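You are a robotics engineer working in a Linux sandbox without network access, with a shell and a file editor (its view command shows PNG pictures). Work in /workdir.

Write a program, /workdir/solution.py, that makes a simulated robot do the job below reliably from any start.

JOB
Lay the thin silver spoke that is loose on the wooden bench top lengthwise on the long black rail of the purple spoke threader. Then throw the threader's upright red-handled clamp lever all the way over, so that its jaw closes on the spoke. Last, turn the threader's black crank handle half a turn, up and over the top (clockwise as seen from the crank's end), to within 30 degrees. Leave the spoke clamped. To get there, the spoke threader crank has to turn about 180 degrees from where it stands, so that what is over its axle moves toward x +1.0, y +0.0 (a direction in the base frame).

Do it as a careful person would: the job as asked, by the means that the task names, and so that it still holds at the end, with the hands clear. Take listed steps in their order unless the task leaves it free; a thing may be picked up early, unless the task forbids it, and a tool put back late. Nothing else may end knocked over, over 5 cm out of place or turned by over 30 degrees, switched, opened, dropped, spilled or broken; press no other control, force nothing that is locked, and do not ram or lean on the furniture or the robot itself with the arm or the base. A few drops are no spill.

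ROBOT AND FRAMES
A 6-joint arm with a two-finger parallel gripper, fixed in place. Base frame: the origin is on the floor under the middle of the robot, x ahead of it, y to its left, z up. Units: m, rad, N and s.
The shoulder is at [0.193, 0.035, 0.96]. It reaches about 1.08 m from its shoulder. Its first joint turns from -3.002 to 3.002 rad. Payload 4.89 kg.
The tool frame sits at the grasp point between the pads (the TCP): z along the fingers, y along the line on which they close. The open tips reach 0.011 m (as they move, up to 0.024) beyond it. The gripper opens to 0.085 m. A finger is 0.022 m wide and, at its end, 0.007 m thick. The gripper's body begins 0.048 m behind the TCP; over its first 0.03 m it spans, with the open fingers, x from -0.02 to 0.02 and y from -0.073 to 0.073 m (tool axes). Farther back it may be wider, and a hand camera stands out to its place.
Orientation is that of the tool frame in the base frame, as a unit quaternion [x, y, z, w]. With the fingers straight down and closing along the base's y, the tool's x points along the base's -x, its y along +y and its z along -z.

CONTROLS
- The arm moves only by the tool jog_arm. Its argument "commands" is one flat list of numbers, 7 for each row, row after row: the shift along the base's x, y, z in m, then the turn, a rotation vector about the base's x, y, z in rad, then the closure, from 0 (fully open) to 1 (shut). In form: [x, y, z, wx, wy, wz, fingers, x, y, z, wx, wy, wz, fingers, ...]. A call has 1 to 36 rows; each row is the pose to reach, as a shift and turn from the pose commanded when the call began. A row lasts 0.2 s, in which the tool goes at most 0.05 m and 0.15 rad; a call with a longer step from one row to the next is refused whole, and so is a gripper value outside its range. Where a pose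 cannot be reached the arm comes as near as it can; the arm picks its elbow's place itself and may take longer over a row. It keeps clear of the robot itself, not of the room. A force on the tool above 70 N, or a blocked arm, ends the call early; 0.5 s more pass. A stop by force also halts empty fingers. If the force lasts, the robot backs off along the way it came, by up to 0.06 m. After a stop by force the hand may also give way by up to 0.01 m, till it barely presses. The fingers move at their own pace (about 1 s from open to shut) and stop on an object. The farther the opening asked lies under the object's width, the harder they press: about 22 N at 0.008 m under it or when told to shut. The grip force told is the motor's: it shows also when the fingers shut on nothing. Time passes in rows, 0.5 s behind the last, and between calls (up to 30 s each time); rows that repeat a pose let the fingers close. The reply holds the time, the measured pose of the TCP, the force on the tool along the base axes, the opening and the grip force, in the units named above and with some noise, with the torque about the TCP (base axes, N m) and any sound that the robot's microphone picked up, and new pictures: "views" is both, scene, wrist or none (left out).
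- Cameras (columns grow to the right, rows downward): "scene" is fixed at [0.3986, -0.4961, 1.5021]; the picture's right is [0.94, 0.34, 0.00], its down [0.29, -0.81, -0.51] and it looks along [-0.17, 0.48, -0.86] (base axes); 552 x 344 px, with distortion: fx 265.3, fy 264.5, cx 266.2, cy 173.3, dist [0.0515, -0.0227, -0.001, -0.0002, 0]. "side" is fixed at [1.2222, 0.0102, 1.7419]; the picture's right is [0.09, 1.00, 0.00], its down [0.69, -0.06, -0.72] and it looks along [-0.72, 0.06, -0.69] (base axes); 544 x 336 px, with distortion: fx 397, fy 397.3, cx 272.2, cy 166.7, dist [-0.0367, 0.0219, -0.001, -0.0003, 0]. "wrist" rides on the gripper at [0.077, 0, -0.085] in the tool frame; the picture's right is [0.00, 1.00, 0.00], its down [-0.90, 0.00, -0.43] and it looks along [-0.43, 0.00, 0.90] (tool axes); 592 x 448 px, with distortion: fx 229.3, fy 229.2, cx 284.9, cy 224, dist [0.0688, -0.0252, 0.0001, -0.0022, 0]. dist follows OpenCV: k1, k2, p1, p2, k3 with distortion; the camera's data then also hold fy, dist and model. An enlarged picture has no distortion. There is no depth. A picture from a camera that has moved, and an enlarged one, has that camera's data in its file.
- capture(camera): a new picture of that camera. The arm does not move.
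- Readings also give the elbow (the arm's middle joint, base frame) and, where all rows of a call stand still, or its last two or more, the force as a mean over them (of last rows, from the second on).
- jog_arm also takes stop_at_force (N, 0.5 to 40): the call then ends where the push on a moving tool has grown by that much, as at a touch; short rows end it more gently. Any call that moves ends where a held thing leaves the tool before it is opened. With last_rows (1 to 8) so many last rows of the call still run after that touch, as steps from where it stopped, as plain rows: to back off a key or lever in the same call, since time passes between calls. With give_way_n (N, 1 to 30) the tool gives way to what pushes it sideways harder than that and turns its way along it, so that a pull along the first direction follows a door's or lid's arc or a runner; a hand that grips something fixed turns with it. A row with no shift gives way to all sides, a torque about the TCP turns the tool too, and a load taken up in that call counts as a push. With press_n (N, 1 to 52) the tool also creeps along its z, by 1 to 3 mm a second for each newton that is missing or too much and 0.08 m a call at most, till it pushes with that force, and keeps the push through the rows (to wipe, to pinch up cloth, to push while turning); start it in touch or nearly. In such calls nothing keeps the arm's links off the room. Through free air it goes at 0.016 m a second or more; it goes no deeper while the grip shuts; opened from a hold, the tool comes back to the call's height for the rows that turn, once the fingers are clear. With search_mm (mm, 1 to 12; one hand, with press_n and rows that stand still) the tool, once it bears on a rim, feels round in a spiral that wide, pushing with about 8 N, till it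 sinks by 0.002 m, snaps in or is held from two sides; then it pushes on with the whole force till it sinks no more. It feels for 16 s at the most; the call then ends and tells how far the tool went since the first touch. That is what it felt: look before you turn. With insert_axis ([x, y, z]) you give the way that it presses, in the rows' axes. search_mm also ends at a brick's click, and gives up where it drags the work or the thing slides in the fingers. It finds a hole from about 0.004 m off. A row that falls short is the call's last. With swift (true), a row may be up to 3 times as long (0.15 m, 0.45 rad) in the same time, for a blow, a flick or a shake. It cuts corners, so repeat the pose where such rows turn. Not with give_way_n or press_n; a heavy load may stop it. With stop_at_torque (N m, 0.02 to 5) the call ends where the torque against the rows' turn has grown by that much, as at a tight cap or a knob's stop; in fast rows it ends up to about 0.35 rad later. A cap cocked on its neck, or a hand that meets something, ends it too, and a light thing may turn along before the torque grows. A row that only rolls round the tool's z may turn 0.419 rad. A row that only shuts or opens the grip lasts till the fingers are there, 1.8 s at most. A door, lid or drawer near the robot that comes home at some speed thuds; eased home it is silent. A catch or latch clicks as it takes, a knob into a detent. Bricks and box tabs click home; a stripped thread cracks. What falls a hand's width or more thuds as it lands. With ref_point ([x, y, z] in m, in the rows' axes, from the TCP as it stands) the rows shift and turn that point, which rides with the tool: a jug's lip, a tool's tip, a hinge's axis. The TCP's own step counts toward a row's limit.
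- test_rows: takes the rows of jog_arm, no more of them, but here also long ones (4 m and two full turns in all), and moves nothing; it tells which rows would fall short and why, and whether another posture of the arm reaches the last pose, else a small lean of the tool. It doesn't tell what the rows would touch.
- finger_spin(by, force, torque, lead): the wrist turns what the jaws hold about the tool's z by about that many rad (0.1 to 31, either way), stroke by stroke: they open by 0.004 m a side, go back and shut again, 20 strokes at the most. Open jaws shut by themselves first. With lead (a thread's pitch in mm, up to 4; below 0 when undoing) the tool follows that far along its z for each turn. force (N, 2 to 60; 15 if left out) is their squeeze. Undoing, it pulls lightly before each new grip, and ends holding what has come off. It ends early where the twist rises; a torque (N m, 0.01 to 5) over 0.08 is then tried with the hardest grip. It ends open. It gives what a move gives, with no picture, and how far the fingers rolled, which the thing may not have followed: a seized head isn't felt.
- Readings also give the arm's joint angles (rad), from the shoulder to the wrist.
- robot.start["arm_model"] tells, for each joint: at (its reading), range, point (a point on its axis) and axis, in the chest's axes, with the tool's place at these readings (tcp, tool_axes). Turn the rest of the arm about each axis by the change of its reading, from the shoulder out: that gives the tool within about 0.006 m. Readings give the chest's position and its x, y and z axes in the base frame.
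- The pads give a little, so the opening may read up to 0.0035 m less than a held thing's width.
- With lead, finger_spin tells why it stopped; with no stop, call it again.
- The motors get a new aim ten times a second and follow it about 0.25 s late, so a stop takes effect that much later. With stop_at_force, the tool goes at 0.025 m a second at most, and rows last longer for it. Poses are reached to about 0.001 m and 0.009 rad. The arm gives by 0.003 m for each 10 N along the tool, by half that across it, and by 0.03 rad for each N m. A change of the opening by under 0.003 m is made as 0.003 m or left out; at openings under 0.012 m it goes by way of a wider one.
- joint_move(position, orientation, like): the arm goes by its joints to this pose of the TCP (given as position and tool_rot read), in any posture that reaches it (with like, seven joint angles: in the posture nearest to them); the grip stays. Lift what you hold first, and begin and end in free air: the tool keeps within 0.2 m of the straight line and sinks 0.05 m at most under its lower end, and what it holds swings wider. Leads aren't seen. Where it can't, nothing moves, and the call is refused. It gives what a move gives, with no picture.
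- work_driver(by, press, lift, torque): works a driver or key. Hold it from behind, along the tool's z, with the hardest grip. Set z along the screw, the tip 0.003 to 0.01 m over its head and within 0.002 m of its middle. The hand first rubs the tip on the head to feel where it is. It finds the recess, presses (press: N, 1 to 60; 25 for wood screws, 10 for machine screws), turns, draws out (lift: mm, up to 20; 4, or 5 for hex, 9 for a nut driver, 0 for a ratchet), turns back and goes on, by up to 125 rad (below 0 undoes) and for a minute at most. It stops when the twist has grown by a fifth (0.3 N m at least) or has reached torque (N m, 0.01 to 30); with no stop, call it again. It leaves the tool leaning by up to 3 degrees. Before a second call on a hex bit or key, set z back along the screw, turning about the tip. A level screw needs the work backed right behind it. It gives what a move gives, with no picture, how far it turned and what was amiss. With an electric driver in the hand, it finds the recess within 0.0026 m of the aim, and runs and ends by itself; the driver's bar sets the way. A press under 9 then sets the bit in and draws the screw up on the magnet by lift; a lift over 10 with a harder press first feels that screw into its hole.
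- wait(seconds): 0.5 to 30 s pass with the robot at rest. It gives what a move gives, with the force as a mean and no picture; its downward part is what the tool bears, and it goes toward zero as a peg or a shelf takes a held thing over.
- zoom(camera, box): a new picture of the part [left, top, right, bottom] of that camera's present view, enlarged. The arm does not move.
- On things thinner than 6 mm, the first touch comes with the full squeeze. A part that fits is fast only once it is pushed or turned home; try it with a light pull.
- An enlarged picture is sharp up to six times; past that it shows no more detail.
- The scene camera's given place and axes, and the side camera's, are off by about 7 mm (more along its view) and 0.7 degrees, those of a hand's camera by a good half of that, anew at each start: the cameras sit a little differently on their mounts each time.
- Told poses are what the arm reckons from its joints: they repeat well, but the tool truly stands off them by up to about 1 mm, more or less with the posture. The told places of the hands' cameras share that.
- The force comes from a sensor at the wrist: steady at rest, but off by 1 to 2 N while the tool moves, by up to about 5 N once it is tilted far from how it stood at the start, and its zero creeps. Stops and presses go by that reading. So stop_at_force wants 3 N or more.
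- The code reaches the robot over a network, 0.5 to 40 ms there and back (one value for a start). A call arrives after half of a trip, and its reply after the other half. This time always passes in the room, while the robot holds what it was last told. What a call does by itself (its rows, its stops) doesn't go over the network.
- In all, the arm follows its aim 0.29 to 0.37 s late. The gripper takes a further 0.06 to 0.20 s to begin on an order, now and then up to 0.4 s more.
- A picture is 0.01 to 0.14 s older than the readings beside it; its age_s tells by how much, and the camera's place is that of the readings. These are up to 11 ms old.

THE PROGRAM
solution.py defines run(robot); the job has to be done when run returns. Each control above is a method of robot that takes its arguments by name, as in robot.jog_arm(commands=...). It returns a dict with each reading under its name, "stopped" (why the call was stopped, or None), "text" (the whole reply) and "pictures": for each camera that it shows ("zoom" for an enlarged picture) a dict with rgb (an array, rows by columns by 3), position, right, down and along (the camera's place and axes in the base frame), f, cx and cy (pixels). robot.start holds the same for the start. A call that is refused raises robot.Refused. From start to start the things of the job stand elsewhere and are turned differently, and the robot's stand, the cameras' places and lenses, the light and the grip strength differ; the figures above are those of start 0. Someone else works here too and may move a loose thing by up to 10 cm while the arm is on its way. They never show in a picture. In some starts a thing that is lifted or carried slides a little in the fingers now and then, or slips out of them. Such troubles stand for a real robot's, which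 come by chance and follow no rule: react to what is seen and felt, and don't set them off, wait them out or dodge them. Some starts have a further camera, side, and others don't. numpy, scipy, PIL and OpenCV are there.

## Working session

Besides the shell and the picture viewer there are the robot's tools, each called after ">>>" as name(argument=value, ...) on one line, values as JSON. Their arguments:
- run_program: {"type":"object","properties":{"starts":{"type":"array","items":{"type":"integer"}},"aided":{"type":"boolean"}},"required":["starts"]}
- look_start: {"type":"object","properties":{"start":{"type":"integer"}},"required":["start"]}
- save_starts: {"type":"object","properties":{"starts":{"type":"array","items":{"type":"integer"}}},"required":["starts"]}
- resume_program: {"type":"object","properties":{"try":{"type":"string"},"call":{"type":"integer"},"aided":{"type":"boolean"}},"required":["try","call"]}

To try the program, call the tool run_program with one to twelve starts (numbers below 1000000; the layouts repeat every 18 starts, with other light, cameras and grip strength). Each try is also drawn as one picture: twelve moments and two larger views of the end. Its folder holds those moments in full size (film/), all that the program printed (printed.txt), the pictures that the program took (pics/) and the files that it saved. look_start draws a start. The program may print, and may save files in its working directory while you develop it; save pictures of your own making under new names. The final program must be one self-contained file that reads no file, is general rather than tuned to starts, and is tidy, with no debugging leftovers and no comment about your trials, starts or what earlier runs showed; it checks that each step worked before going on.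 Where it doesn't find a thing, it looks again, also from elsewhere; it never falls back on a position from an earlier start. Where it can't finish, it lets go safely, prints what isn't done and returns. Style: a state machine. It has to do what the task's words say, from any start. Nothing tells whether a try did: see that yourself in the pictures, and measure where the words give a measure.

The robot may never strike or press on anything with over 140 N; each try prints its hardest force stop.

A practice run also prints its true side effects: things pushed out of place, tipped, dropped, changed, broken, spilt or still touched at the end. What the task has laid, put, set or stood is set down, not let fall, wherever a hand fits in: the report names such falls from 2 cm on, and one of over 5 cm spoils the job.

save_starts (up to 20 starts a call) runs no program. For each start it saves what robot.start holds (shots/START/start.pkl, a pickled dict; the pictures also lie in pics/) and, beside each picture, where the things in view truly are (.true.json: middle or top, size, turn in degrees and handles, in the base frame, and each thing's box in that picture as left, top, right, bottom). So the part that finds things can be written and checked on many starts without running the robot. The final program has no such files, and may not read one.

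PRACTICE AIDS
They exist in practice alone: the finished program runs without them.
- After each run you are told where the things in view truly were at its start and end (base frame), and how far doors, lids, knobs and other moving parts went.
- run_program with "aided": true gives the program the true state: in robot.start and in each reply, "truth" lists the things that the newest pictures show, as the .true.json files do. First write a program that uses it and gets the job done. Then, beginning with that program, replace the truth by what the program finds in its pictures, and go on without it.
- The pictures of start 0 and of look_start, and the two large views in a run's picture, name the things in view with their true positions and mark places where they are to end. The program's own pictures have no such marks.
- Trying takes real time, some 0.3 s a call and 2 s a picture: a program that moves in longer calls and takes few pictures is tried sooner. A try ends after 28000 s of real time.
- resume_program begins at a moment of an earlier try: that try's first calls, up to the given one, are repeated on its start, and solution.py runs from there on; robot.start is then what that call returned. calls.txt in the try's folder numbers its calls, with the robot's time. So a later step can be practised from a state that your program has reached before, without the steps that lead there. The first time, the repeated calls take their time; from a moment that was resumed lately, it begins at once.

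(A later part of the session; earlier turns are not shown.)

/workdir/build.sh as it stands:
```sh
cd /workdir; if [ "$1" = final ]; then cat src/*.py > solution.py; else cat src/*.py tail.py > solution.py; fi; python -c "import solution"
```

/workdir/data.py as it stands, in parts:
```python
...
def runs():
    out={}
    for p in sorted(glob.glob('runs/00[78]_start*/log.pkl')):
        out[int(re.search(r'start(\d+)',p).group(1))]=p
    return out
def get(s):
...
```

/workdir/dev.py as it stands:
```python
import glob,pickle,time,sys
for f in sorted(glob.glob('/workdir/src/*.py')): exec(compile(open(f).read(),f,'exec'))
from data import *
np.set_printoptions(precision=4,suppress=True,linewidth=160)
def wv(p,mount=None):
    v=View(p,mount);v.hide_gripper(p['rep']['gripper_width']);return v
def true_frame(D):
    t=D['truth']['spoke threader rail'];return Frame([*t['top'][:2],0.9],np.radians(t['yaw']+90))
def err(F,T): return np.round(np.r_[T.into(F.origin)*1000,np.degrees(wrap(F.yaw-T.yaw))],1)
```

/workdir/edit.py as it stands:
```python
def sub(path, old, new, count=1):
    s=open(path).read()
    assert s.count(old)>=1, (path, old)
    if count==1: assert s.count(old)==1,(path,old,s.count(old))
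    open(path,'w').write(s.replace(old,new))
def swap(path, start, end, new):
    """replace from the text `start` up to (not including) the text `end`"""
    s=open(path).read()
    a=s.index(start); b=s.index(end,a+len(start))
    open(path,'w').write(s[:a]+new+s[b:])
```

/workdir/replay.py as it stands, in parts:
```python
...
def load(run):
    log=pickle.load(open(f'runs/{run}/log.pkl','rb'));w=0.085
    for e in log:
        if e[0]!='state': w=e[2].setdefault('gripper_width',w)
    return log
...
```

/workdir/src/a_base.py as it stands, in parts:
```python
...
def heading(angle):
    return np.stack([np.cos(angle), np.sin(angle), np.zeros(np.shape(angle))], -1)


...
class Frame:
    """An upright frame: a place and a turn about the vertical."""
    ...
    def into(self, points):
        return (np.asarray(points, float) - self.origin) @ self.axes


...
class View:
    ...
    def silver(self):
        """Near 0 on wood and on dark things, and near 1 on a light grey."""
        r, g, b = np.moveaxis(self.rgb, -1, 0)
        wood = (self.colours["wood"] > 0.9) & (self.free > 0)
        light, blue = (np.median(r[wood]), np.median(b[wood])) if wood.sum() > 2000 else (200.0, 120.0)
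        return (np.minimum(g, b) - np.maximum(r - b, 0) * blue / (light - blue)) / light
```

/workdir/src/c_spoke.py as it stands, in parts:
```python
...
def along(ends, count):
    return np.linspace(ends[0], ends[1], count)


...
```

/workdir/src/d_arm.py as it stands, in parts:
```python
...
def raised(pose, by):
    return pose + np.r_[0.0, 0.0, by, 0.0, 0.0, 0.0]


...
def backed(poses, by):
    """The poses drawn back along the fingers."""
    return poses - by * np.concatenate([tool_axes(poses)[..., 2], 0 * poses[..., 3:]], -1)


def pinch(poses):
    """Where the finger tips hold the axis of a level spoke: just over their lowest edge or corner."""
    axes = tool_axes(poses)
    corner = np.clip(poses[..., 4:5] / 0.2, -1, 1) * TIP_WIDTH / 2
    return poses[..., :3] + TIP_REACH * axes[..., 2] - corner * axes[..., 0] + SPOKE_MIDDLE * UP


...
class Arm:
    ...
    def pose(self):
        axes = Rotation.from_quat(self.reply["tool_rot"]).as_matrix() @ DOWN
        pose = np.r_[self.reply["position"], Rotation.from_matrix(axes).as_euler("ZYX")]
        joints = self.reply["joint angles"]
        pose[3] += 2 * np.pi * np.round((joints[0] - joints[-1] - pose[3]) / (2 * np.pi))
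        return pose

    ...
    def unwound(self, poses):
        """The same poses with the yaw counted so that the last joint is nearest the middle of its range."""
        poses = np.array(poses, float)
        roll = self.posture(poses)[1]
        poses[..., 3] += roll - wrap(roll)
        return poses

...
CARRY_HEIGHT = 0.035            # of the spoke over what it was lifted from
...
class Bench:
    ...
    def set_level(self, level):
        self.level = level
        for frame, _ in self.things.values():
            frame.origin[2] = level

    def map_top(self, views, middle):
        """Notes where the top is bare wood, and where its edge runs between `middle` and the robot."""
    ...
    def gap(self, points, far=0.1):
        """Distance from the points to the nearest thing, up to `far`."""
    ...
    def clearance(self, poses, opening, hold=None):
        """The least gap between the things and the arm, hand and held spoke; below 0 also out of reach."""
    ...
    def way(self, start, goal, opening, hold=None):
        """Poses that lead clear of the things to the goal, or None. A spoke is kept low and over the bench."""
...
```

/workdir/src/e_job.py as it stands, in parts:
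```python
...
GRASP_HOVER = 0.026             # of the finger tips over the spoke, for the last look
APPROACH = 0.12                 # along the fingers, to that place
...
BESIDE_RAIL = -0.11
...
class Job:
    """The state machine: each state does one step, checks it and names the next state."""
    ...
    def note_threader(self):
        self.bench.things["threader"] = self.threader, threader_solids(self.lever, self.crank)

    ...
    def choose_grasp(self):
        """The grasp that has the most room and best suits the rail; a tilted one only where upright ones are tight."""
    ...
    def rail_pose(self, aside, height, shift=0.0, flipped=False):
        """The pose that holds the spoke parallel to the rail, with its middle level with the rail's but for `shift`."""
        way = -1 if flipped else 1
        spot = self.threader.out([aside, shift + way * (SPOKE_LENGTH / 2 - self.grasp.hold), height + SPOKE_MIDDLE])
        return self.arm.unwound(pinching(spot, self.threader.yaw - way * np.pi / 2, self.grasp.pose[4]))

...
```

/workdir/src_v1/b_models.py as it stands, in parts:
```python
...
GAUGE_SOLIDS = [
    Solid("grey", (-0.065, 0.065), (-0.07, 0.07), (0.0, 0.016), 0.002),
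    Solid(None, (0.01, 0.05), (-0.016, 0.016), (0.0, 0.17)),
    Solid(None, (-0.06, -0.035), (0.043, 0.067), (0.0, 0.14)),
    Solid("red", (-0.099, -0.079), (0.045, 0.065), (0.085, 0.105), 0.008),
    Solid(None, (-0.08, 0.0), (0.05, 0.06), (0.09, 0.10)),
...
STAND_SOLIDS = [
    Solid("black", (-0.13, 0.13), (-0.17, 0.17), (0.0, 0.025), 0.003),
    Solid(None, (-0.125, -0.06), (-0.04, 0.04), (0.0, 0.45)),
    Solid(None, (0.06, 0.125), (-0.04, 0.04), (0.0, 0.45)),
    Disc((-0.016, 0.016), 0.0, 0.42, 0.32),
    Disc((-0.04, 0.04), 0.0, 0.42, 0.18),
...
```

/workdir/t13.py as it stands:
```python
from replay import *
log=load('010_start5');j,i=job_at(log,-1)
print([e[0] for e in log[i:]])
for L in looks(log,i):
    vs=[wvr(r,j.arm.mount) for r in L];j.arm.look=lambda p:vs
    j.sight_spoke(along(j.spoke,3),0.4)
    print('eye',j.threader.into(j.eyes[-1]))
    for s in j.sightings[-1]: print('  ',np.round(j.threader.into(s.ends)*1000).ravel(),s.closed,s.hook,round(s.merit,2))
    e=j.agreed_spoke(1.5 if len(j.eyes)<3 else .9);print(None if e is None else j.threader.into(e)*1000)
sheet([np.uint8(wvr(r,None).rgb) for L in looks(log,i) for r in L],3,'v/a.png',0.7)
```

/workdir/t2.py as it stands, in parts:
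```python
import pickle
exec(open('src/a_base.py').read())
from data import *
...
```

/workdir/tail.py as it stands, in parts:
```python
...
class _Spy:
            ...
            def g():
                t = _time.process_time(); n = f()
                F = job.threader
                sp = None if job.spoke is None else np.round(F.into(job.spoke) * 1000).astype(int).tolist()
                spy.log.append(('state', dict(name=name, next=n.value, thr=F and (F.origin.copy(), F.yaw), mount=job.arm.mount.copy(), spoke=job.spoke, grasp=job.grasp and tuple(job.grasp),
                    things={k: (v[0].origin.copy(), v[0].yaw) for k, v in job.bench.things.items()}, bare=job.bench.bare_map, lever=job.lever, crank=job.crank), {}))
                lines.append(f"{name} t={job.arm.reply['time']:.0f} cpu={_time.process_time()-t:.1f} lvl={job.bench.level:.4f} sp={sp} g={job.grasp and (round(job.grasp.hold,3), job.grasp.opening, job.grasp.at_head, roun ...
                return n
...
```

```bash
cd /workdir && python - <<'EOF'
from edit import *
sub('src/a_base.py',"""        return (np.minimum(g, b) - np.maximum(r - b, 0) * blue / (light - blue)) / light""",
"""        tint = np.maximum(r - b, 0) * blue / (light - blue) + 0.6 * np.maximum(b - g - 12, 0)
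        return (np.minimum(g, b) - tint) / light""")
sub('src/a_base.py','"""Near 0 on wood and on dark things,','"""Near 0 on wood, purple and dark things,')
EOF
python t13.py | head -8
cat > mc.py <<'EOF'
from dev import *
class R: pass
FR=pickle.load(open('frames.pkl','rb'))
def make(s):
    D=get(s);fr,m=FR[s];r=R();r.start=D['scene']['rep'];j=Job(r);j.arm.mount=m
    j.threader=Frame(*fr[0]);j.note_threader();j.bench.set_level(fr[0][0][2])
    j.bench.things['gauge']=Frame(*fr[1]),GAUGE_SOLIDS;j.bench.things['stand']=Frame(*fr[2]),STAND_SOLIDS
    j.bench.set_level(fr[0][0][2])
    j.bench.map_top([wv(D[k],m) for k in('A','B','C','S0','S32','S64')],j.threader.origin)
    j.arm.reply=D['S32']['rep']
    return j,D
if __name__=='__main__':
  part=int(sys.argv[1]);N=int(sys.argv[2]);rng=np.random.default_rng(part+10*N)
  for s in list(runs())[part::2]:
    j,D=make(s);sp=D['truth']['blank spoke'];n=0;stat=Counter()
    while n<N:
        c=np.array(sp['centre'])+rng.uniform(.04,.1)*heading(rng.uniform(0,7));d=heading(np.radians(sp['yaw']+rng.uniform(-15,15)))
        E=c+np.outer([-.1415,.1415],d);E[:,2]=j.bench.level+.002;L=j.threader.into(E)
        if j.bench.gap(along(E,40)).min()<0.004 or L.mean(0)[0]<-0.23 or L[:,0].max()>0.41: continue
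        n+=1;j.spoke=E;g=j.grasp=j.choose_grasp()
        if g is None: stat['nograsp']+=1;print('  nograsp',s%18,np.round(L[:,:2]*1000).ravel());continue
        stat[f'tilt{g.pose[4]:.2f}']+=1
        if j.bench.way(j.arm.pose,j.arm.unwound(backed(raised(g.pose,GRASP_HOVER),APPROACH)),g.opening) is None: stat['noapproach']+=1;print('  noapproach',s%18,np.round(L[:,:2]*1000).ravel(),g)
        suits=not g.pose[4] and g.at_head and .045<g.hold<.098
        stat['suits']+=suits
        goals=[j.rail_pose(BESIDE_RAIL,CARRY_HEIGHT,flipped=f) for f in ((False,) if suits else (not g.at_head,g.at_head))]
        ways=(j.bench.way(raised(g.pose,CARRY_HEIGHT),goal,0.,g.hold) for goal in goals if j.bench.clearance(goal,0.,g.hold)>.004)
        w=next(filter(None,ways),None)
        if w is None: stat['noway']+=1;print('  noway',s%18,np.round(L[:,:2]*1000).ravel(),g,[j.bench.clearance(goal,0.,g.hold) for goal in goals])
        else:
            zmax=max(pinch(p)[2] for p in w)-j.bench.level
            if zmax>0.05: stat['high']+=1
    print(s%18,dict(stat),flush=True)
EOF
export OMP_NUM_THREADS=1 OPENBLAS_NUM_THREADS=1; (timeout 560 python mc.py 0 16 > v/mc0.txt 2>&1 &) ; timeout 560 python mc.py 1 16 > v/mc1.txt 2>&1; sleep 15; cat v/mc0.txt v/mc1.txt
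```

```text
['state', 'jog_arm', 'capture', 'zoom', 'zoom', 'zoom', 'zoom', 'jog_arm', 'capture', 'zoom', 'jog_arm', 'capture', 'zoom', 'jog_arm']
eye [-0.0462  0.0078  0.4291]
   [  14. -137.   61.   14.  144.   61.] [ True False] [0.0404 0.2703] 0.88
   [ -34. -208.   61.  -39.  -99.   61.] [False  True] [0.1592 0.4275] 0.24
   [ 332. -116.   61.  279.  -99.   61.] [False  True] [0.6502 0.4334] 0.2
   [344.  83.  61. 276.  69.  61.] [ True  True] [0.2773 0.2658] 0.2
None
eye [-0.0581 -0.1764  0.4282]
0 {'tilt0.00': 15, 'suits': np.int64(12), 'tilt-0.55': 1}
4 {'tilt0.00': 16, 'suits': np.int64(15)}
6 {'tilt0.00': 16, 'suits': np.int64(15)}
8 {'tilt0.00': 16, 'suits': np.int64(16)}
10 {'tilt0.00': 16, 'suits': np.int64(16)}
12 {'tilt0.00': 16, 'suits': np.int64(15)}
14 {'tilt0.00': 16, 'suits': np.int64(11)}
17 {'tilt0.00': 16, 'suits': np.int64(16)}
3 {'tilt0.00': 16, 'suits': np.int64(14)}
5 {'tilt0.00': 16, 'suits': np.int64(16)}
7 {'tilt0.00': 9, 'suits': np.int64(8), 'tilt0.30': 1, 'tilt-0.30': 3, 'tilt-0.55': 3}
9 {'tilt0.00': 16, 'suits': np.int64(16)}
11 {'tilt0.00': 15, 'suits': np.int64(8), 'tilt0.30': 1}
13 {'tilt0.00': 16, 'suits': np.int64(16)}
15 {'tilt0.00': 16, 'suits': np.int64(14)}
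```

```bash
cd /workdir && sh build.sh
```

```text
(no output)
```

>>> run_program(starts=[7,0,6,10,13,14,15,17], aided=true)

```text
start 7: the program ran to its end; ended at 209 s after 146 calls; force stops 0; side effects: none; picture: runs/011_start7/film.png
truly, at the start (base frame, m): blank spoke middle [0.837, -0.255, 0.902], turned -4.0 degrees; spoke threader rail top [0.389, -0.46, 0.96], turned -135.0 degrees; spoke clamp lever middle [0.361, -0.544, 1.002], turned to 0.0 degrees (shut 0.0, open 60.0); spoke threader crank middle [0.181, -0.609, 0.985], turned to 90.0 degrees (shut 0.0, open 360.0); spoke clamp jaw middle [0.313, -0.496, 0.965], slid to 0.0 (shut 0.0, open 0.034); thread rolling die middle [0.29, -0.579, 0.962], turned to 90.0 degrees (shut 0.0, open 360.0)
truly, at the end (base frame, m): blank spoke middle [0.401, -0.468, 0.962], turned -135.0 degrees; spoke threader rail top [0.389, -0.46, 0.96], turned -135.0 degrees; spoke clamp lever middle [0.386, -0.57, 0.982], turned to 58.4 degrees (shut 0.0, open 60.0); spoke threader crank middle [0.239, -0.668, 0.985], turned to 269.5 degrees (shut 0.0, open 360.0); thread rolling die middle [0.293, -0.576, 0.962], turned to 269.5 degrees (shut 0.0, open 360.0); spoke clamp jaw middle [0.336, -0.52, 0.965], slid to 0.0331 (shut 0.0, open 0.034); spoke carton middle [0.566, -0.778, 1.05], turned -129.0 degrees; spoke carton middle [0.513, -0.831, 1.05], turned -126.0 degrees; spoke carton middle [0.619, -0.725, 1.05], turned -132.0 degrees; spoke carton middle [0.672, -0.672, 1.05], turned -135.0 degrees; rag middle [0.589, -0.514, 0.903], its own corners [[0.589, -0.612, 0.906], [0.687, -0.516, 0.905], [0.591, -0.416, 0.903], [0.491, -0.513, 0.904]], 100% lying open
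truly, parts that move: spoke clamp lever turns from 0 (shut) to 60 (open) degrees: 0 at the start, 0 to 59.4 on the way, 58.4 at the end; spoke threader crank turns from 0 (shut) to 360 (open) degrees: 90 at the start, 89.9 to 269.5 on the way, 269.5 at the end; spoke clamp jaw slides from 0 (shut) to 34 (open) mm: 0 at the start, 0 to 33.6 on the way, 33.1 at the end; thread rolling die turns from 0 (shut) to 360 (open) degrees: 90 at the start, 89.9 to 269.5 on the way, 269.5 at the end; gauge needle turns from 0 (shut) to 270 (open) degrees: 135 at the start, 135 to 135 on the way, 135 at the end; rotor feeler slides from 0 (shut) to 20 (open) mm: 0 at the start, 0 to 0 on the way, 0 at the end; rotor on the gauge turns from 0 (shut) to 360 (open) degrees: 0 at the start, 0 to 0 on the way, 0 at the end; wheel bench upper right drawer slides from 0 (shut) to 380 (open) mm: 0 at the start, 0 to 0 on the way, 0 at the end
This hold doesn't suit the rail; laying the spoke down to take it anew.
Done: the spoke is clamped on the rail and the crank has made its half turn.

start 0: the program ran to its end; ended at 234 s after 170 calls; force stops 0; side effects: none; picture: runs/011_start0/film.png
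truly, at the start (base frame, m): blank spoke middle [0.658, 0.482, 0.902], turned -22.0 degrees; spoke threader rail top [0.55, -0.1, 0.96], turned -90.0 degrees; spoke clamp lever middle [0.59, -0.18, 1.002], turned to 0.0 degrees (shut 0.0, open 60.0); spoke threader crank middle [0.509, -0.353, 0.985], turned to 90.0 degrees (shut 0.0, open 360.0); thread rolling die middle [0.564, -0.254, 0.962], turned to 90.0 degrees (shut 0.0, open 360.0); spoke clamp jaw middle [0.522, -0.18, 0.965], slid to 0.0 (shut 0.0, open 0.034)
truly, at the end (base frame, m): blank spoke middle [0.565, -0.096, 0.962], turned -90.0 degrees; spoke threader rail top [0.55, -0.1, 0.96], turned -90.0 degrees; spoke clamp lever middle [0.626, -0.18, 0.982], turned to 58.4 degrees (shut 0.0, open 60.0); spoke threader crank middle [0.591, -0.353, 0.984], turned to 271.4 degrees (shut 0.0, open 360.0); spoke clamp jaw middle [0.555, -0.18, 0.965], slid to 0.0331 (shut 0.0, open 0.034); thread rolling die middle [0.564, -0.25, 0.962], turned to 271.4 degrees (shut 0.0, open 360.0); spoke carton middle [0.9, -0.2, 1.05], turned -84.0 degrees; spoke carton middle [0.9, -0.275, 1.05], turned -81.0 degrees; spoke carton middle [0.9, -0.125, 1.05], turned -87.0 degrees; spoke carton middle [0.9, -0.05, 1.05], turned -90.0 degrees; rag middle [0.73, 0.003, 0.903], its own corners [[0.799, -0.066, 0.906], [0.801, 0.071, 0.905], [0.662, 0.074, 0.903], [0.66, -0.065, 0.904]], 100% lying open
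truly, parts that move: spoke clamp lever turns from 0 (shut) to 60 (open) degrees: 0 at the start, 0 to 59.2 on the way, 58.4 at the end; spoke threader crank turns from 0 (shut) to 360 (open) degrees: 90 at the start, 90 to 271.4 on the way, 271.4 at the end; thread rolling die turns from 0 (shut) to 360 (open) degrees: 90 at the start, 90 to 271.4 on the way, 271.4 at the end; spoke clamp jaw slides from 0 (shut) to 34 (open) mm: 0 at the start, 0 to 33.6 on the way, 33.1 at the end; gauge needle turns from 0 (shut) to 270 (open) degrees: 135 at the start, 135 to 135 on the way, 135 at the end; rotor feeler slides from 0 (shut) to 20 (open) mm: 0 at the start, 0 to 0 on the way, 0 at the end; rotor on the gauge turns from 0 (shut) to 360 (open) degrees: 0 at the start, 0 to 0 on the way, 0 at the end; wheel in the truing stand turns from 0 (shut) to 360 (open) degrees: 0 at the start, 0 to 0 on the way, 0 at the end
The spoke doesn't show where it was expected; looking over the whole bench.
  ! 56 None ["out of reach, approached as far as the arm can: row 1 (row 1: the arm would meet the robot's body; short by 0.009 m and 0.017 rad)"] [0.1196, 0.4271, 1.2562]
  ! 57 None ["out of reach, approached as far as the arm can: row 1 (row 1: the arm would meet the robot's body; short by 0.028 m and 0.07 rad)"] [0.1194, 0.4273, 1.2562]
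  ! 58 None ["out of reach, approached as far as the arm can: row 1 (row 1: the arm would meet the robot's body; short by 0.028 m and 0.07 rad)"] [0.1194, 0.4272, 1.2562]
  ! 59 None ["out of reach, approached as far as the arm can: row 1 (row 1: the arm would meet the robot's body; short by 0.03 m and 0.07 rad)"] [0.1194, 0.4272, 1.2562]
  ! 60 None ["out of reach, approached as far as the arm can: row 1 (row 1: the arm would meet the robot's body; short by 0.03 m and 0.07 rad)"] [0.1194, 0.4272, 1.2562]
  ! 61 None ["out of reach, approached as far as the arm can: row 1 (row 1: the arm would meet the robot's body; short by 0.03 m and 0.07 rad)"] [0.1194, 0.4272, 1.2562]
  ! 62 None ["out of reach, approached as far as the arm can: row 1 (row 1: the arm would meet the robot's body; short by 0.032 m and 0.07 rad)"] [0.1194, 0.4272, 1.2562]
  ! 63 None ["out of reach, approached as far as the arm can: row 1 (row 1: the arm would meet the robot's body; short by 0.034 m and 0.087 rad)"] [0.1194, 0.4272, 1.2562]
  ! 64 None ["out of reach, approached as far as the arm can: row 1 (row 1: the arm would meet the robot's body; short by 0.033 m and 0.105 rad)"] [0.1194, 0.4272, 1.2562]
  ! 65 None ["out of reach, approached as far as the arm can: row 1 (row 1: the arm would meet the robot's body; short by 0.035 m and 0.105 rad)"] [0.1194, 0.4272, 1.2562]
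Done: the spoke is clamped on the rail and the crank has made its half turn.

start 6: the program ran to its end; ended at 201 s after 146 calls; force stops 0; side effects: none; picture: runs/011_start6/film.png
truly, at the start (base frame, m): blank spoke middle [0.622, 0.195, 0.902], turned -27.0 degrees; spoke threader rail top [0.55, -0.1, 0.96], turned -90.0 degrees; spoke clamp lever middle [0.59, -0.18, 1.002], turned to 0.0 degrees (shut 0.0, open 60.0); spoke threader crank middle [0.509, -0.353, 0.985], turned to 90.0 degrees (shut 0.0, open 360.0); spoke clamp jaw middle [0.522, -0.18, 0.965], slid to 0.0 (shut 0.0, open 0.034); thread rolling die middle [0.564, -0.254, 0.962], turned to 90.0 degrees (shut 0.0, open 360.0)
truly, at the end (base frame, m): blank spoke middle [0.565, -0.095, 0.962], turned -90.0 degrees; spoke threader rail top [0.55, -0.1, 0.96], turned -90.0 degrees; spoke clamp lever middle [0.626, -0.18, 0.982], turned to 58.4 degrees (shut 0.0, open 60.0); spoke threader crank middle [0.591, -0.353, 0.985], turned to 270.5 degrees (shut 0.0, open 360.0); spoke clamp jaw middle [0.555, -0.18, 0.965], slid to 0.0331 (shut 0.0, open 0.034); thread rolling die middle [0.564, -0.25, 0.962], turned to 270.5 degrees (shut 0.0, open 360.0); spoke carton middle [0.9, -0.2, 1.05], turned -84.0 degrees; spoke carton middle [0.9, -0.275, 1.05], turned -81.0 degrees; spoke carton middle [0.9, -0.125, 1.05], turned -87.0 degrees; spoke carton middle [0.9, -0.05, 1.05], turned -90.0 degrees; rag middle [0.73, 0.003, 0.903], its own corners [[0.799, -0.066, 0.906], [0.801, 0.071, 0.905], [0.662, 0.074, 0.903], [0.66, -0.065, 0.904]], 100% lying open
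truly, parts that move: spoke clamp lever turns from 0 (shut) to 60 (open) degrees: 0 at the start, 0 to 59.3 on the way, 58.4 at the end; spoke threader crank turns from 0 (shut) to 360 (open) degrees: 90 at the start, 90 to 270.5 on the way, 270.5 at the end; spoke clamp jaw slides from 0 (shut) to 34 (open) mm: 0 at the start, 0 to 33.6 on the way, 33.1 at the end; thread rolling die turns from 0 (shut) to 360 (open) degrees: 90 at the start, 90 to 270.5 on the way, 270.5 at the end; gauge needle turns from 0 (shut) to 270 (open) degrees: 135 at the start, 135 to 135 on the way, 135 at the end; rotor feeler slides from 0 (shut) to 20 (open) mm: 0 at the start, 0 to 0 on the way, 0 at the end; rotor on the gauge turns from 0 (shut) to 360 (open) degrees: 0 at the start, 0 to 0 on the way, 0 at the end; wheel bench upper right drawer slides from 0 (shut) to 380 (open) mm: 0 at the start, 0 to 0 on the way, 0 at the end
The spoke isn't where it was seen; looking again.
Done: the spoke is clamped on the rail and the crank has made its half turn.

start 10: the program ran to its end; ended at 174 s after 126 calls; force stops 0; side effects: none; picture: runs/011_start10/film.png
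truly, at the start (base frame, m): blank spoke middle [0.363, 0.357, 0.902], turned -67.0 degrees; spoke threader rail top [0.55, -0.1, 0.96], turned -90.0 degrees; spoke clamp lever middle [0.59, -0.18, 1.002], turned to 0.0 degrees (shut 0.0, open 60.0); spoke threader crank middle [0.509, -0.353, 0.985], turned to 90.0 degrees (shut 0.0, open 360.0); thread rolling die middle [0.564, -0.254, 0.962], turned to 90.0 degrees (shut 0.0, open 360.0); spoke clamp jaw middle [0.522, -0.18, 0.965], slid to 0.0 (shut 0.0, open 0.034)
truly, at the end (base frame, m): blank spoke middle [0.565, -0.097, 0.962], turned -90.0 degrees; spoke threader rail top [0.55, -0.1, 0.96], turned -90.0 degrees; spoke clamp lever middle [0.626, -0.18, 0.982], turned to 58.4 degrees (shut 0.0, open 60.0); spoke threader crank middle [0.591, -0.353, 0.983], turned to 272.8 degrees (shut 0.0, open 360.0); spoke clamp jaw middle [0.555, -0.18, 0.965], slid to 0.0331 (shut 0.0, open 0.034); thread rolling die middle [0.564, -0.25, 0.962], turned to 272.8 degrees (shut 0.0, open 360.0); spoke carton middle [0.9, -0.2, 1.05], turned -84.0 degrees; spoke carton middle [0.9, -0.275, 1.05], turned -81.0 degrees; spoke carton middle [0.9, -0.125, 1.05], turned -87.0 degrees; spoke carton middle [0.9, -0.05, 1.05], turned -90.0 degrees; rag middle [0.73, 0.003, 0.903], its own corners [[0.799, -0.066, 0.906], [0.801, 0.071, 0.905], [0.662, 0.074, 0.903], [0.66, -0.065, 0.904]], 100% lying open
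truly, parts that move: spoke clamp lever turns from 0 (shut) to 60 (open) degrees: 0 at the start, 0 to 59.4 on the way, 58.4 at the end; spoke threader crank turns from 0 (shut) to 360 (open) degrees: 90 at the start, 90 to 272.8 on the way, 272.8 at the end; thread rolling die turns from 0 (shut) to 360 (open) degrees: 90 at the start, 90 to 272.8 on the way, 272.8 at the end; spoke clamp jaw slides from 0 (shut) to 34 (open) mm: 0 at the start, 0 to 33.7 on the way, 33.1 at the end; gauge needle turns from 0 (shut) to 270 (open) degrees: 135 at the start, 135 to 135 on the way, 135 at the end; rotor feeler slides from 0 (shut) to 20 (open) mm: 0 at the start, 0 to 0 on the way, 0 at the end; rotor on the gauge turns from 0 (shut) to 360 (open) degrees: 0 at the start, 0 to 0 on the way, 0 at the end; wheel bench upper right drawer slides from 0 (shut) to 380 (open) mm: 0 at the start, 0 to 0 on the way, 0 at the end
Done: the spoke is clamped on the rail and the crank has made its half turn.

start 13: the program ran to its end; ended at 187 s after 122 calls; force stops 0; side effects: none; picture: runs/011_start13/film.png
truly, at the start (base frame, m): blank spoke middle [0.466, 0.518, 0.902], turned 135.0 degrees; spoke threader rail top [0.6, -0.05, 0.96], turned -90.0 degrees; spoke clamp lever middle [0.64, -0.13, 1.002], turned to 0.0 degrees (shut 0.0, open 60.0); spoke threader crank middle [0.559, -0.303, 0.985], turned to 90.0 degrees (shut 0.0, open 360.0); spoke clamp jaw middle [0.572, -0.13, 0.965], slid to 0.0 (shut 0.0, open 0.034); thread rolling die middle [0.614, -0.204, 0.962], turned to 90.0 degrees (shut 0.0, open 360.0)
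truly, at the end (base frame, m): blank spoke middle [0.615, -0.047, 0.962], turned -90.0 degrees; spoke threader rail top [0.6, -0.05, 0.96], turned -90.0 degrees; spoke clamp lever middle [0.676, -0.13, 0.982], turned to 58.4 degrees (shut 0.0, open 60.0); spoke threader crank middle [0.641, -0.303, 0.983], turned to 272.5 degrees (shut 0.0, open 360.0); spoke carton middle [0.95, -0.15, 1.05], turned -84.0 degrees; thread rolling die middle [0.614, -0.2, 0.962], turned to 272.5 degrees (shut 0.0, open 360.0); spoke carton middle [0.95, -0.225, 1.05], turned -81.0 degrees; spoke clamp jaw middle [0.605, -0.13, 0.965], slid to 0.0331 (shut 0.0, open 0.034); spoke carton middle [0.95, -0.075, 1.05], turned -87.0 degrees; spoke carton middle [0.95, 0.0, 1.05], turned -90.0 degrees; rag middle [0.78, 0.053, 0.903], its own corners [[0.849, -0.017, 0.906], [0.851, 0.121, 0.905], [0.712, 0.124, 0.903], [0.71, -0.015, 0.904]], 100% lying open
truly, parts that move: spoke clamp lever turns from 0 (shut) to 60 (open) degrees: 0 at the start, 0 to 59.4 on the way, 58.4 at the end; spoke threader crank turns from 0 (shut) to 360 (open) degrees: 90 at the start, 89.9 to 272.5 on the way, 272.5 at the end; spoke clamp jaw slides from 0 (shut) to 34 (open) mm: 0 at the start, 0 to 33.6 on the way, 33.1 at the end; thread rolling die turns from 0 (shut) to 360 (open) degrees: 90 at the start, 89.9 to 272.5 on the way, 272.5 at the end; gauge needle turns from 0 (shut) to 270 (open) degrees: 135 at the start, 135 to 135 on the way, 135 at the end; rotor feeler slides from 0 (shut) to 20 (open) mm: 0 at the start, 0 to 0 on the way, 0 at the end; rotor on the gauge turns from 0 (shut) to 360 (open) degrees: 0 at the start, 0 to 0 on the way, 0 at the end; wheel bench upper left drawer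 slides from 0 (shut) to 380 (open) mm: 0 at the start, 0 to 0 on the way, 0 at the end
Done: the spoke is clamped on the rail and the crank has made its half turn.

start 14: the program ran to its end; ended at 246 s after 164 calls; force stops 0; side effects: none; picture: runs/011_start14/film.png
truly, at the start (base frame, m): blank spoke middle [0.633, 0.445, 0.902], turned -62.0 degrees; spoke threader rail top [0.55, -0.1, 0.96], turned -90.0 degrees; spoke clamp lever middle [0.59, -0.18, 1.002], turned to 0.0 degrees (shut 0.0, open 60.0); spoke threader crank middle [0.509, -0.353, 0.985], turned to 90.0 degrees (shut 0.0, open 360.0); spoke clamp jaw middle [0.522, -0.18, 0.965], slid to 0.0 (shut 0.0, open 0.034)
truly, at the end (base frame, m): blank spoke middle [0.565, -0.097, 0.962], turned -90.0 degrees; spoke threader rail top [0.55, -0.1, 0.96], turned -90.0 degrees; spoke clamp lever middle [0.626, -0.18, 0.982], turned to 58.4 degrees (shut 0.0, open 60.0); spoke threader crank middle [0.591, -0.353, 0.984], turned to 271.1 degrees (shut 0.0, open 360.0); spoke carton middle [0.9, -0.05, 1.05], turned -90.0 degrees; spoke carton middle [0.9, -0.125, 1.05], turned -87.0 degrees; rotor on the gauge middle [0.797, 0.217, 1.05], turned to 0.0 degrees (shut 0.0, open 360.0); spoke clamp jaw middle [0.555, -0.18, 0.965], slid to 0.0331 (shut 0.0, open 0.034); rag middle [0.73, 0.003, 0.903], its own corners [[0.799, -0.066, 0.906], [0.801, 0.071, 0.905], [0.662, 0.074, 0.903], [0.66, -0.065, 0.904]], 100% lying open; spoke carton middle [0.9, -0.2, 1.05], turned -84.0 degrees; gauge needle middle [0.722, 0.295, 1.07], turned to 135.0 degrees (shut 0.0, open 270.0); thread rolling die middle [0.564, -0.25, 0.962], turned to 271.1 degrees (shut 0.0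, open 360.0); rotor feeler middle [0.714, 0.275, 0.995], slid to 0.0 (shut 0.0, open 0.02); spoke carton middle [0.9, -0.275, 1.05], turned -81.0 degrees
truly, parts that move: spoke clamp lever turns from 0 (shut) to 60 (open) degrees: 0 at the start, 0 to 59.4 on the way, 58.4 at the end; spoke threader crank turns from 0 (shut) to 360 (open) degrees: 90 at the start, 89.9 to 271.1 on the way, 271.1 at the end; spoke clamp jaw slides from 0 (shut) to 34 (open) mm: 0 at the start, 0 to 33.6 on the way, 33.1 at the end; thread rolling die turns from 0 (shut) to 360 (open) degrees: 90 at the start, 89.9 to 271.1 on the way, 271.1 at the end; gauge needle turns from 0 (shut) to 270 (open) degrees: 135 at the start, 135 to 135 on the way, 135 at the end; rotor feeler slides from 0 (shut) to 20 (open) mm: 0 at the start, 0 to 0 on the way, 0 at the end; rotor on the gauge turns from 0 (shut) to 360 (open) degrees: 0 at the start, 0 to 0 on the way, 0 at the end; wheel in the truing stand turns from 0 (shut) to 360 (open) degrees: 0 at the start, 0 to 0 on the way, 0 at the end
The spoke isn't where it was seen; looking again.
This hold doesn't suit the rail; laying the spoke down to take it anew.
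Done: the spoke is clamped on the rail and the crank has made its half turn.

start 15: the program ran to its end; ended at 238 s after 159 calls; force stops 0; side effects: none; picture: runs/011_start15/film.png
truly, at the start (base frame, m): blank spoke middle [0.572, 0.423, 0.902], turned -84.0 degrees; spoke threader rail top [0.55, -0.05, 0.96], turned -90.0 degrees; spoke clamp lever middle [0.59, -0.13, 1.002], turned to 0.0 degrees (shut 0.0, open 60.0); spoke threader crank middle [0.509, -0.303, 0.985], turned to 90.0 degrees (shut 0.0, open 360.0)
truly, at the end (base frame, m): blank spoke middle [0.565, -0.046, 0.962], turned -90.0 degrees; spoke threader rail top [0.55, -0.05, 0.96], turned -90.0 degrees; spoke clamp lever middle [0.626, -0.13, 0.982], turned to 58.4 degrees (shut 0.0, open 60.0); spoke threader crank middle [0.591, -0.303, 0.984], turned to 270.9 degrees (shut 0.0, open 360.0); spoke clamp jaw middle [0.555, -0.13, 0.965], slid to 0.0331 (shut 0.0, open 0.034); thread rolling die middle [0.564, -0.2, 0.962], turned to 270.9 degrees (shut 0.0, open 360.0); spoke carton middle [0.9, -0.15, 1.05], turned -84.0 degrees; spoke carton middle [0.9, -0.225, 1.05], turned -81.0 degrees; spoke carton middle [0.9, -0.075, 1.05], turned -87.0 degrees; spoke carton middle [0.9, 0.0, 1.05], turned -90.0 degrees; rag middle [0.73, 0.053, 0.903], its own corners [[0.799, -0.016, 0.906], [0.801, 0.121, 0.905], [0.662, 0.124, 0.903], [0.66, -0.015, 0.904]], 100% lying open
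truly, parts that move: spoke clamp lever turns from 0 (shut) to 60 (open) degrees: 0 at the start, 0 to 59.3 on the way, 58.4 at the end; spoke threader crank turns from 0 (shut) to 360 (open) degrees: 90 at the start, 90 to 270.9 on the way, 270.9 at the end; thread rolling die turns from 0 (shut) to 360 (open) degrees: 90 at the start, 90 to 270.9 on the way, 270.9 at the end; spoke clamp jaw slides from 0 (shut) to 34 (open) mm: 0 at the start, 0 to 33.6 on the way, 33.1 at the end; gauge needle turns from 0 (shut) to 270 (open) degrees: 135 at the start, 135 to 135 on the way, 135 at the end; rotor feeler slides from 0 (shut) to 20 (open) mm: 0 at the start, 0 to 0 on the way, 0 at the end; rotor on the gauge turns from 0 (shut) to 360 (open) degrees: 0 at the start, 0 to 0 on the way, 0 at the end; wheel bench upper left drawer slides from 0 (shut) to 380 (open) mm: 0 at the start, 0 to 0 on the way, 0 at the end
  ! 46 stopped in row 11: the held thing left the tool; the commanded pose is now the measured on [] [0.454, 0.2425, 0.9588]
The spoke has slipped out of the fingers; looking for it.
  ! 71 stopped in row 7: the held thing left the tool; the commanded pose is now the measured one [] [0.4471, 0.1576, 0.9589]
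The spoke has slipped out of the fingers; looking for it.
Done: the spoke is clamped on the rail and the crank has made its half turn.

start 17: the program ran to its end; ended at 236 s after 165 calls; force stops 0; side effects: none; picture: runs/011_start17/film.png
truly, at the start (base frame, m): blank spoke middle [0.413, 0.447, 0.902], turned -69.0 degrees; spoke threader rail top [0.6, -0.1, 0.96], turned -90.0 degrees; spoke clamp lever middle [0.64, -0.18, 1.002], turned to 0.0 degrees (shut 0.0, open 60.0); spoke threader crank middle [0.559, -0.353, 0.985], turned to 90.0 degrees (shut 0.0, open 360.0); spoke clamp jaw middle [0.572, -0.18, 0.965], slid to 0.0 (shut 0.0, open 0.034); thread rolling die middle [0.614, -0.254, 0.962], turned to 90.0 degrees (shut 0.0, open 360.0)
truly, at the end (base frame, m): blank spoke middle [0.615, -0.096, 0.962], turned -90.0 degrees; spoke threader rail top [0.6, -0.1, 0.96], turned -90.0 degrees; spoke clamp lever middle [0.676, -0.18, 0.982], turned to 58.4 degrees (shut 0.0, open 60.0); spoke threader crank middle [0.641, -0.352, 0.984], turned to 271.3 degrees (shut 0.0, open 360.0); spoke carton middle [0.95, -0.05, 1.05], turned -90.0 degrees; spoke carton middle [0.95, -0.125, 1.05], turned -87.0 degrees; rotor on the gauge middle [0.847, 0.217, 1.05], turned to 0.0 degrees (shut 0.0, open 360.0); spoke carton middle [0.95, -0.2, 1.05], turned -84.0 degrees; rag middle [0.78, 0.003, 0.903], its own corners [[0.849, -0.066, 0.906], [0.851, 0.071, 0.905], [0.712, 0.074, 0.903], [0.71, -0.065, 0.904]], 100% lying open; spoke clamp jaw middle [0.605, -0.18, 0.965], slid to 0.0331 (shut 0.0, open 0.034); rotor feeler middle [0.764, 0.275, 0.995], slid to 0.0 (shut 0.0, open 0.02); spoke carton middle [0.95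, -0.275, 1.05], turned -81.0 degrees; thread rolling die middle [0.614, -0.25, 0.962], turned to 271.3 degrees (shut 0.0, open 360.0)
truly, parts that move: spoke clamp lever turns from 0 (shut) to 60 (open) degrees: 0 at the start, 0 to 59.5 on the way, 58.4 at the end; spoke threader crank turns from 0 (shut) to 360 (open) degrees: 90 at the start, 90 to 271.3 on the way, 271.3 at the end; spoke clamp jaw slides from 0 (shut) to 34 (open) mm: 0 at the start, 0 to 33.7 on the way, 33.1 at the end; thread rolling die turns from 0 (shut) to 360 (open) degrees: 90 at the start, 90 to 271.3 on the way, 271.3 at the end; gauge needle turns from 0 (shut) to 270 (open) degrees: 135 at the start, 135 to 135 on the way, 135 at the end; rotor feeler slides from 0 (shut) to 20 (open) mm: 0 at the start, 0 to 0 on the way, 0 at the end; rotor on the gauge turns from 0 (shut) to 360 (open) degrees: 0 at the start, 0 to 0 on the way, 0 at the end; wheel bench upper left drawer slides from 0 (shut) to 380 (open) mm: 0 at the start, 0 to 0 on the way, 0 at the end
  ! 46 stopped in row 9: the held thing left the tool; the commanded pose is now the measured one [] [0.4664, 0.3035, 0.9583]
The spoke has slipped out of the fingers; looking for it.
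  ! 71 stopped in row 8: the held thing left the tool; the commanded pose is now the measured one [] [0.4897, 0.2101, 0.9586]
The spoke has slipped out of the fingers; looking for it.
Done: the spoke is clamped on the rail and the crank has made its half turn.
```

```bash
cd /workdir && for s in 0 6 14 15 17 7; do echo == $s; cut -c1-150 runs/011_start$s/states.txt | sed 's/\[.threader.*//' ; done
```

```text
== 0
find_threader t=0 cpu=0.3 lvl=0.9000 sp=None g=None L=0.0 C=0.0 
measure_threader t=13 cpu=2.6 lvl=0.8967 sp=None g=None L=-0.2 C=1.8 
survey t=26 cpu=2.8 lvl=0.8967 sp=None g=None L=-0.2 C=1.8 
find_spoke t=46 cpu=2.0 lvl=0.8967 sp=None g=None L=-0.2 C=1.8 
survey t=71 cpu=4.2 lvl=0.8967 sp=None g=None L=-0.2 C=1.8 
find_spoke t=84 cpu=0.8 lvl=0.8967 sp=[[-21, 636, 2], [241, 529, 2]] g=None L=-0.2 C=1.8 
pick t=99 cpu=0.1 lvl=0.8999 sp=[[-21, 636, -1], [241, 529, -1]] g=(np.float64(0.079), 0.03, True, np.float64(0.0)) L=-0.2 C=1.8 
carry t=108 cpu=1.3 lvl=0.8999 sp=[[-21, 636, -1], [241, 529, -1]] g=(np.float64(0.08), 0.03, True, np.float64(0.0)) L=-0.2 C=1.8 
lay t=118 cpu=0.1 lvl=0.8999 sp=[[1, 141, 64], [0, -142, 64]] g=None L=-0.2 C=1.8 
find_spoke t=127 cpu=1.6 lvl=0.8999 sp=[[0, 143, 62], [0, -140, 62]] g=None L=-0.2 C=1.8 
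throw_lever t=160 cpu=2.1 lvl=0.8999 sp=[[14, 143, 62], [14, -140, 62]] g=None L=63.8 C=1.7 
turn_crank t=228 cpu=0.9 lvl=0.8999 sp=[[14, 143, 62], [14, -140, 62]] g=None L=58.3 C=178.8 
final_check t=234 cpu=1.8 lvl=0.8999 sp=[[14, 144, 62], [14, -139, 62]] g=None L=58.3 C=178.8 
== 6
find_threader t=0 cpu=0.3 lvl=0.9000 sp=None g=None L=0.0 C=0.0 
measure_threader t=13 cpu=2.4 lvl=0.8953 sp=None g=None L=-0.5 C=1.2 
survey t=26 cpu=3.3 lvl=0.8953 sp=None g=None L=-0.5 C=1.2 
find_spoke t=26 cpu=0.1 lvl=0.8953 sp=[[-53, 360, 2], [198, 229, 2]] g=None L=-0.5 C=1.2 
pick t=36 cpu=0.1 lvl=0.8953 sp=[[-53, 360, 2], [198, 229, 2]] g=None L=-0.5 C=1.2 
find_spoke t=48 cpu=1.0 lvl=0.8953 sp=[[-126, 332, 2], [124, 199, 2]] g=None L=-0.5 C=1.2 
pick t=61 cpu=0.1 lvl=0.8995 sp=[[-126, 332, -2], [124, 199, -2]] g=(np.float64(0.077), 0.03, True, np.float64(0.0)) L=-0.5 C=1.2 
carry t=71 cpu=1.2 lvl=0.8995 sp=[[-126, 332, -2], [124, 199, -2]] g=(np.float64(0.078), 0.03, True, np.float64(0.0)) L=-0.5 C=1.2 
lay t=81 cpu=0.1 lvl=0.8995 sp=[[1, 141, 64], [0, -142, 64]] g=None L=-0.5 C=1.2 
find_spoke t=90 cpu=1.8 lvl=0.8995 sp=[[1, 144, 62], [-1, -139, 62]] g=None L=-0.5 C=1.2 
throw_lever t=125 cpu=2.8 lvl=0.8995 sp=[[14, 145, 62], [13, -138, 62]] g=None L=58.7 C=2.9 
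turn_crank t=196 cpu=0.8 lvl=0.8995 sp=[[14, 145, 62], [13, -138, 62]] g=None L=60.4 C=179.6 
final_check t=201 cpu=1.7 lvl=0.8995 sp=[[13, 146, 62], [14, -137, 62]] g=None L=60.4 C=179.6 
== 14
find_threader t=0 cpu=0.3 lvl=0.9000 sp=None g=None L=0.0 C=0.0 
measure_threader t=13 cpu=2.6 lvl=0.8988 sp=None g=None L=-0.5 C=2.3 
survey t=27 cpu=3.3 lvl=0.8988 sp=None g=None L=-0.5 C=2.3 
find_spoke t=32 cpu=0.6 lvl=0.8988 sp=[[12, 668, 2], [143, 417, 2]] g=None L=-0.5 C=2.3 
pick t=43 cpu=0.7 lvl=0.8988 sp=[[12, 668, 2], [143, 417, 2]] g=None L=-0.5 C=2.3 
find_spoke t=54 cpu=1.5 lvl=0.8988 sp=[[66, 671, 2], [194, 419, 2]] g=None L=-0.5 C=2.3 
pick t=70 cpu=0.7 lvl=0.8998 sp=[[66, 671, 1], [194, 419, 1]] g=(np.float64(0.2), 0.03, True, np.float64(0.0)) L=-0.5 C=2.3 
carry t=87 cpu=1.3 lvl=0.8998 sp=[[-110, 142, 4], [-110, -141, 4]] g=None L=-0.5 C=2.3 
find_spoke t=96 cpu=1.0 lvl=0.8998 sp=[[-109, 143, 2], [-111, -140, 2]] g=None L=-0.5 C=2.3 
pick t=112 cpu=0.2 lvl=0.8997 sp=[[-109, 143, 2], [-111, -140, 2]] g=(np.float64(0.078), 0.03, True, np.float64(0.0)) L=-0.5 C=2.3 
carry t=117 cpu=1.9 lvl=0.8997 sp=[[-109, 143, 2], [-111, -140, 2]] g=(np.float64(0.077), 0.03, True, np.float64(0.0)) L=-0.5 C=2.3 
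lay t=127 cpu=0.1 lvl=0.8997 sp=[[0, 141, 64], [1, -142, 64]] g=None L=-0.5 C=2.3 
find_spoke t=137 cpu=1.9 lvl=0.8997 sp=[[2, 143, 62], [-1, -140, 62]] g=None L=-0.5 C=2.3 
throw_lever t=168 cpu=2.0 lvl=0.8997 sp=[[12, 144, 62], [13, -139, 62]] g=None L=57.5 C=2.7 
turn_crank t=240 cpu=0.9 lvl=0.8997 sp=[[12, 144, 62], [13, -139, 62]] g=None L=58.6 C=178.4 
final_check t=246 cpu=1.9 lvl=0.8997 sp=[[12, 143, 62], [12, -140, 62]] g=None L=58.6 C=178.4 
== 15
find_threader t=0 cpu=0.3 lvl=0.9000 sp=None g=None L=0.0 C=0.0 
measure_threader t=13 cpu=2.7 lvl=0.8928 sp=None g=None L=-0.3 C=1.3 
survey t=26 cpu=3.0 lvl=0.8928 sp=None g=None L=-0.3 C=1.3 
find_spoke t=26 cpu=0.1 lvl=0.8928 sp=[[9, 614, 2], [40, 333, 2]] g=None L=-0.3 C=1.3 
pick t=43 cpu=0.1 lvl=0.8998 sp=[[9, 614, -5], [40, 333, -5]] g=(np.float64(0.076), 0.03, True, np.float64(0.0)) L=-0.3 C=1.3 
carry t=49 cpu=1.4 lvl=0.8998 sp=[[-91, 369, 2], [-103, 86, 2]] g=None L=-0.3 C=1.3 
find_spoke t=60 cpu=0.8 lvl=0.8998 sp=[[-78, 441, 2], [-88, 158, 2]] g=None L=-0.3 C=1.3 
pick t=74 cpu=0.1 lvl=0.9000 sp=[[-78, 441, 2], [-88, 158, 2]] g=(np.float64(0.079), 0.03, True, np.float64(0.0)) L=-0.3 C=1.3 
carry t=79 cpu=1.5 lvl=0.9000 sp=[[-98, 286, 2], [-111, 4, 2]] g=None L=-0.3 C=1.3 
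find_spoke t=92 cpu=0.9 lvl=0.9000 sp=[[-100, 359, 2], [-88, 76, 2]] g=None L=-0.3 C=1.3 
pick t=108 cpu=0.1 lvl=0.8999 sp=[[-100, 359, 2], [-88, 76, 2]] g=(np.float64(0.079), 0.03, True, np.float64(0.0)) L=-0.3 C=1.3 
carry t=114 cpu=1.7 lvl=0.8999 sp=[[-100, 359, 2], [-88, 76, 2]] g=(np.float64(0.077), 0.03, True, np.float64(0.0)) L=-0.3 C=1.3 
lay t=124 cpu=0.1 lvl=0.8999 sp=[[0, 141, 64], [-1, -142, 64]] g=None L=-0.3 C=1.3 
find_spoke t=133 cpu=1.5 lvl=0.8999 sp=[[-1, 144, 62], [-1, -139, 62]] g=None L=-0.3 C=1.3 
throw_lever t=165 cpu=1.7 lvl=0.8999 sp=[[14, 144, 62], [14, -139, 62]] g=None L=59.1 C=0.8 
turn_crank t=232 cpu=0.5 lvl=0.8999 sp=[[14, 144, 62], [14, -139, 62]] g=None L=61.5 C=178.9 
final_check t=238 cpu=1.5 lvl=0.8999 sp=[[14, 144, 62], [14, -139, 62]] g=None L=61.5 C=178.9 
== 17
find_threader t=0 cpu=0.3 lvl=0.9000 sp=None g=None L=0.0 C=0.0 
measure_threader t=13 cpu=2.5 lvl=0.8892 sp=None g=None L=-0.2 C=2.4 
survey t=26 cpu=2.9 lvl=0.8892 sp=None g=None L=-0.2 C=2.4 
find_spoke t=26 cpu=0.1 lvl=0.8892 sp=[[-236, 679, 2], [-136, 415, 2]] g=None L=-0.2 C=2.4 
pick t=42 cpu=0.1 lvl=0.9001 sp=[[-236, 679, -9], [-136, 415, -9]] g=(np.float64(0.077), 0.03, True, np.float64(0.0)) L=-0.2 C=2.4 
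carry t=47 cpu=1.0 lvl=0.9001 sp=[[-160, 477, 2], [-64, 211, 2]] g=None L=-0.2 C=2.4 
find_spoke t=57 cpu=0.7 lvl=0.9001 sp=[[-173, 544, 2], [-38, 295, 2]] g=None L=-0.2 C=2.4 
pick t=71 cpu=0.1 lvl=0.9001 sp=[[-173, 544, 2], [-38, 295, 2]] g=(np.float64(0.079), 0.03, True, np.float64(0.0)) L=-0.2 C=2.4 
carry t=76 cpu=1.1 lvl=0.9001 sp=[[-120, 388, 2], [-84, 107, 2]] g=None L=-0.2 C=2.4 
find_spoke t=87 cpu=0.8 lvl=0.9001 sp=[[-124, 455, 2], [-77, 176, 2]] g=None L=-0.2 C=2.4 
pick t=101 cpu=0.1 lvl=0.8999 sp=[[-124, 455, 2], [-77, 176, 2]] g=(np.float64(0.079), 0.03, True, np.float64(0.0)) L=-0.2 C=2.4 
carry t=108 cpu=1.3 lvl=0.8999 sp=[[-124, 455, 2], [-77, 176, 2]] g=(np.float64(0.079), 0.03, True, np.float64(0.0)) L=-0.2 C=2.4 
lay t=117 cpu=0.1 lvl=0.8999 sp=[[0, 141, 64], [0, -142, 64]] g=None L=-0.2 C=2.4 
find_spoke t=129 cpu=1.5 lvl=0.8999 sp=[[-1, 143, 62], [-1, -140, 62]] g=None L=-0.2 C=2.4 
throw_lever t=160 cpu=1.7 lvl=0.8999 sp=[[13, 144, 62], [14, -139, 62]] g=None L=60.7 C=1.9 
turn_crank t=231 cpu=0.8 lvl=0.8999 sp=[[13, 144, 62], [14, -139, 62]] g=None L=58.9 C=179.0 
final_check t=236 cpu=1.6 lvl=0.8999 sp=[[14, 144, 62], [14, -139, 62]] g=None L=58.9 C=179.0 
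== 7
find_threader t=0 cpu=0.3 lvl=0.9000 sp=None g=None L=0.0 C=0.0 
measure_threader t=14 cpu=2.4 lvl=0.9009 sp=None g=None L=-0.3 C=1.1 
survey t=27 cpu=3.6 lvl=0.9009 sp=None g=None L=-0.3 C=1.1 
find_spoke t=27 cpu=0.2 lvl=0.9009 sp=[[63, 370, 3], [278, 554, 2]] g=None L=-0.3 C=1.1 
pick t=44 cpu=0.2 lvl=0.8997 sp=[[63, 370, 4], [278, 554, 3]] g=(np.float64(0.016), 0.03, True, np.float64(0.0)) L=-0.3 C=1.1 
carry t=61 cpu=1.1 lvl=0.8997 sp=[[-111, 141, 4], [-110, -142, 4]] g=None L=-0.3 C=1.1 
find_spoke t=69 cpu=1.0 lvl=0.8997 sp=[[-112, 143, 2], [-111, -140, 2]] g=None L=-0.3 C=1.1 
pick t=84 cpu=0.1 lvl=0.8998 sp=[[-112, 143, 2], [-111, -140, 2]] g=(np.float64(0.077), 0.03, True, np.float64(0.0)) L=-0.3 C=1.1 
carry t=89 cpu=1.9 lvl=0.8998 sp=[[-112, 143, 2], [-111, -140, 2]] g=(np.float64(0.077), 0.03, True, np.float64(0.0)) L=-0.3 C=1.1 
lay t=99 cpu=0.1 lvl=0.8998 sp=[[0, 141, 64], [0, -142, 64]] g=None L=-0.3 C=1.1 
find_spoke t=108 cpu=1.5 lvl=0.8998 sp=[[-1, 143, 62], [-2, -140, 62]] g=None L=-0.3 C=1.1 
throw_lever t=138 cpu=2.0 lvl=0.8998 sp=[[13, 143, 62], [14, -140, 62]] g=None L=61.4 C=0.7 
turn_crank t=204 cpu=0.5 lvl=0.8998 sp=[[13, 143, 62], [14, -140, 62]] g=None L=58.7 C=177.0 
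final_check t=209 cpu=1.8 lvl=0.8998 sp=[[14, 143, 62], [14, -140, 62]] g=None L=58.7 C=177.0 
```

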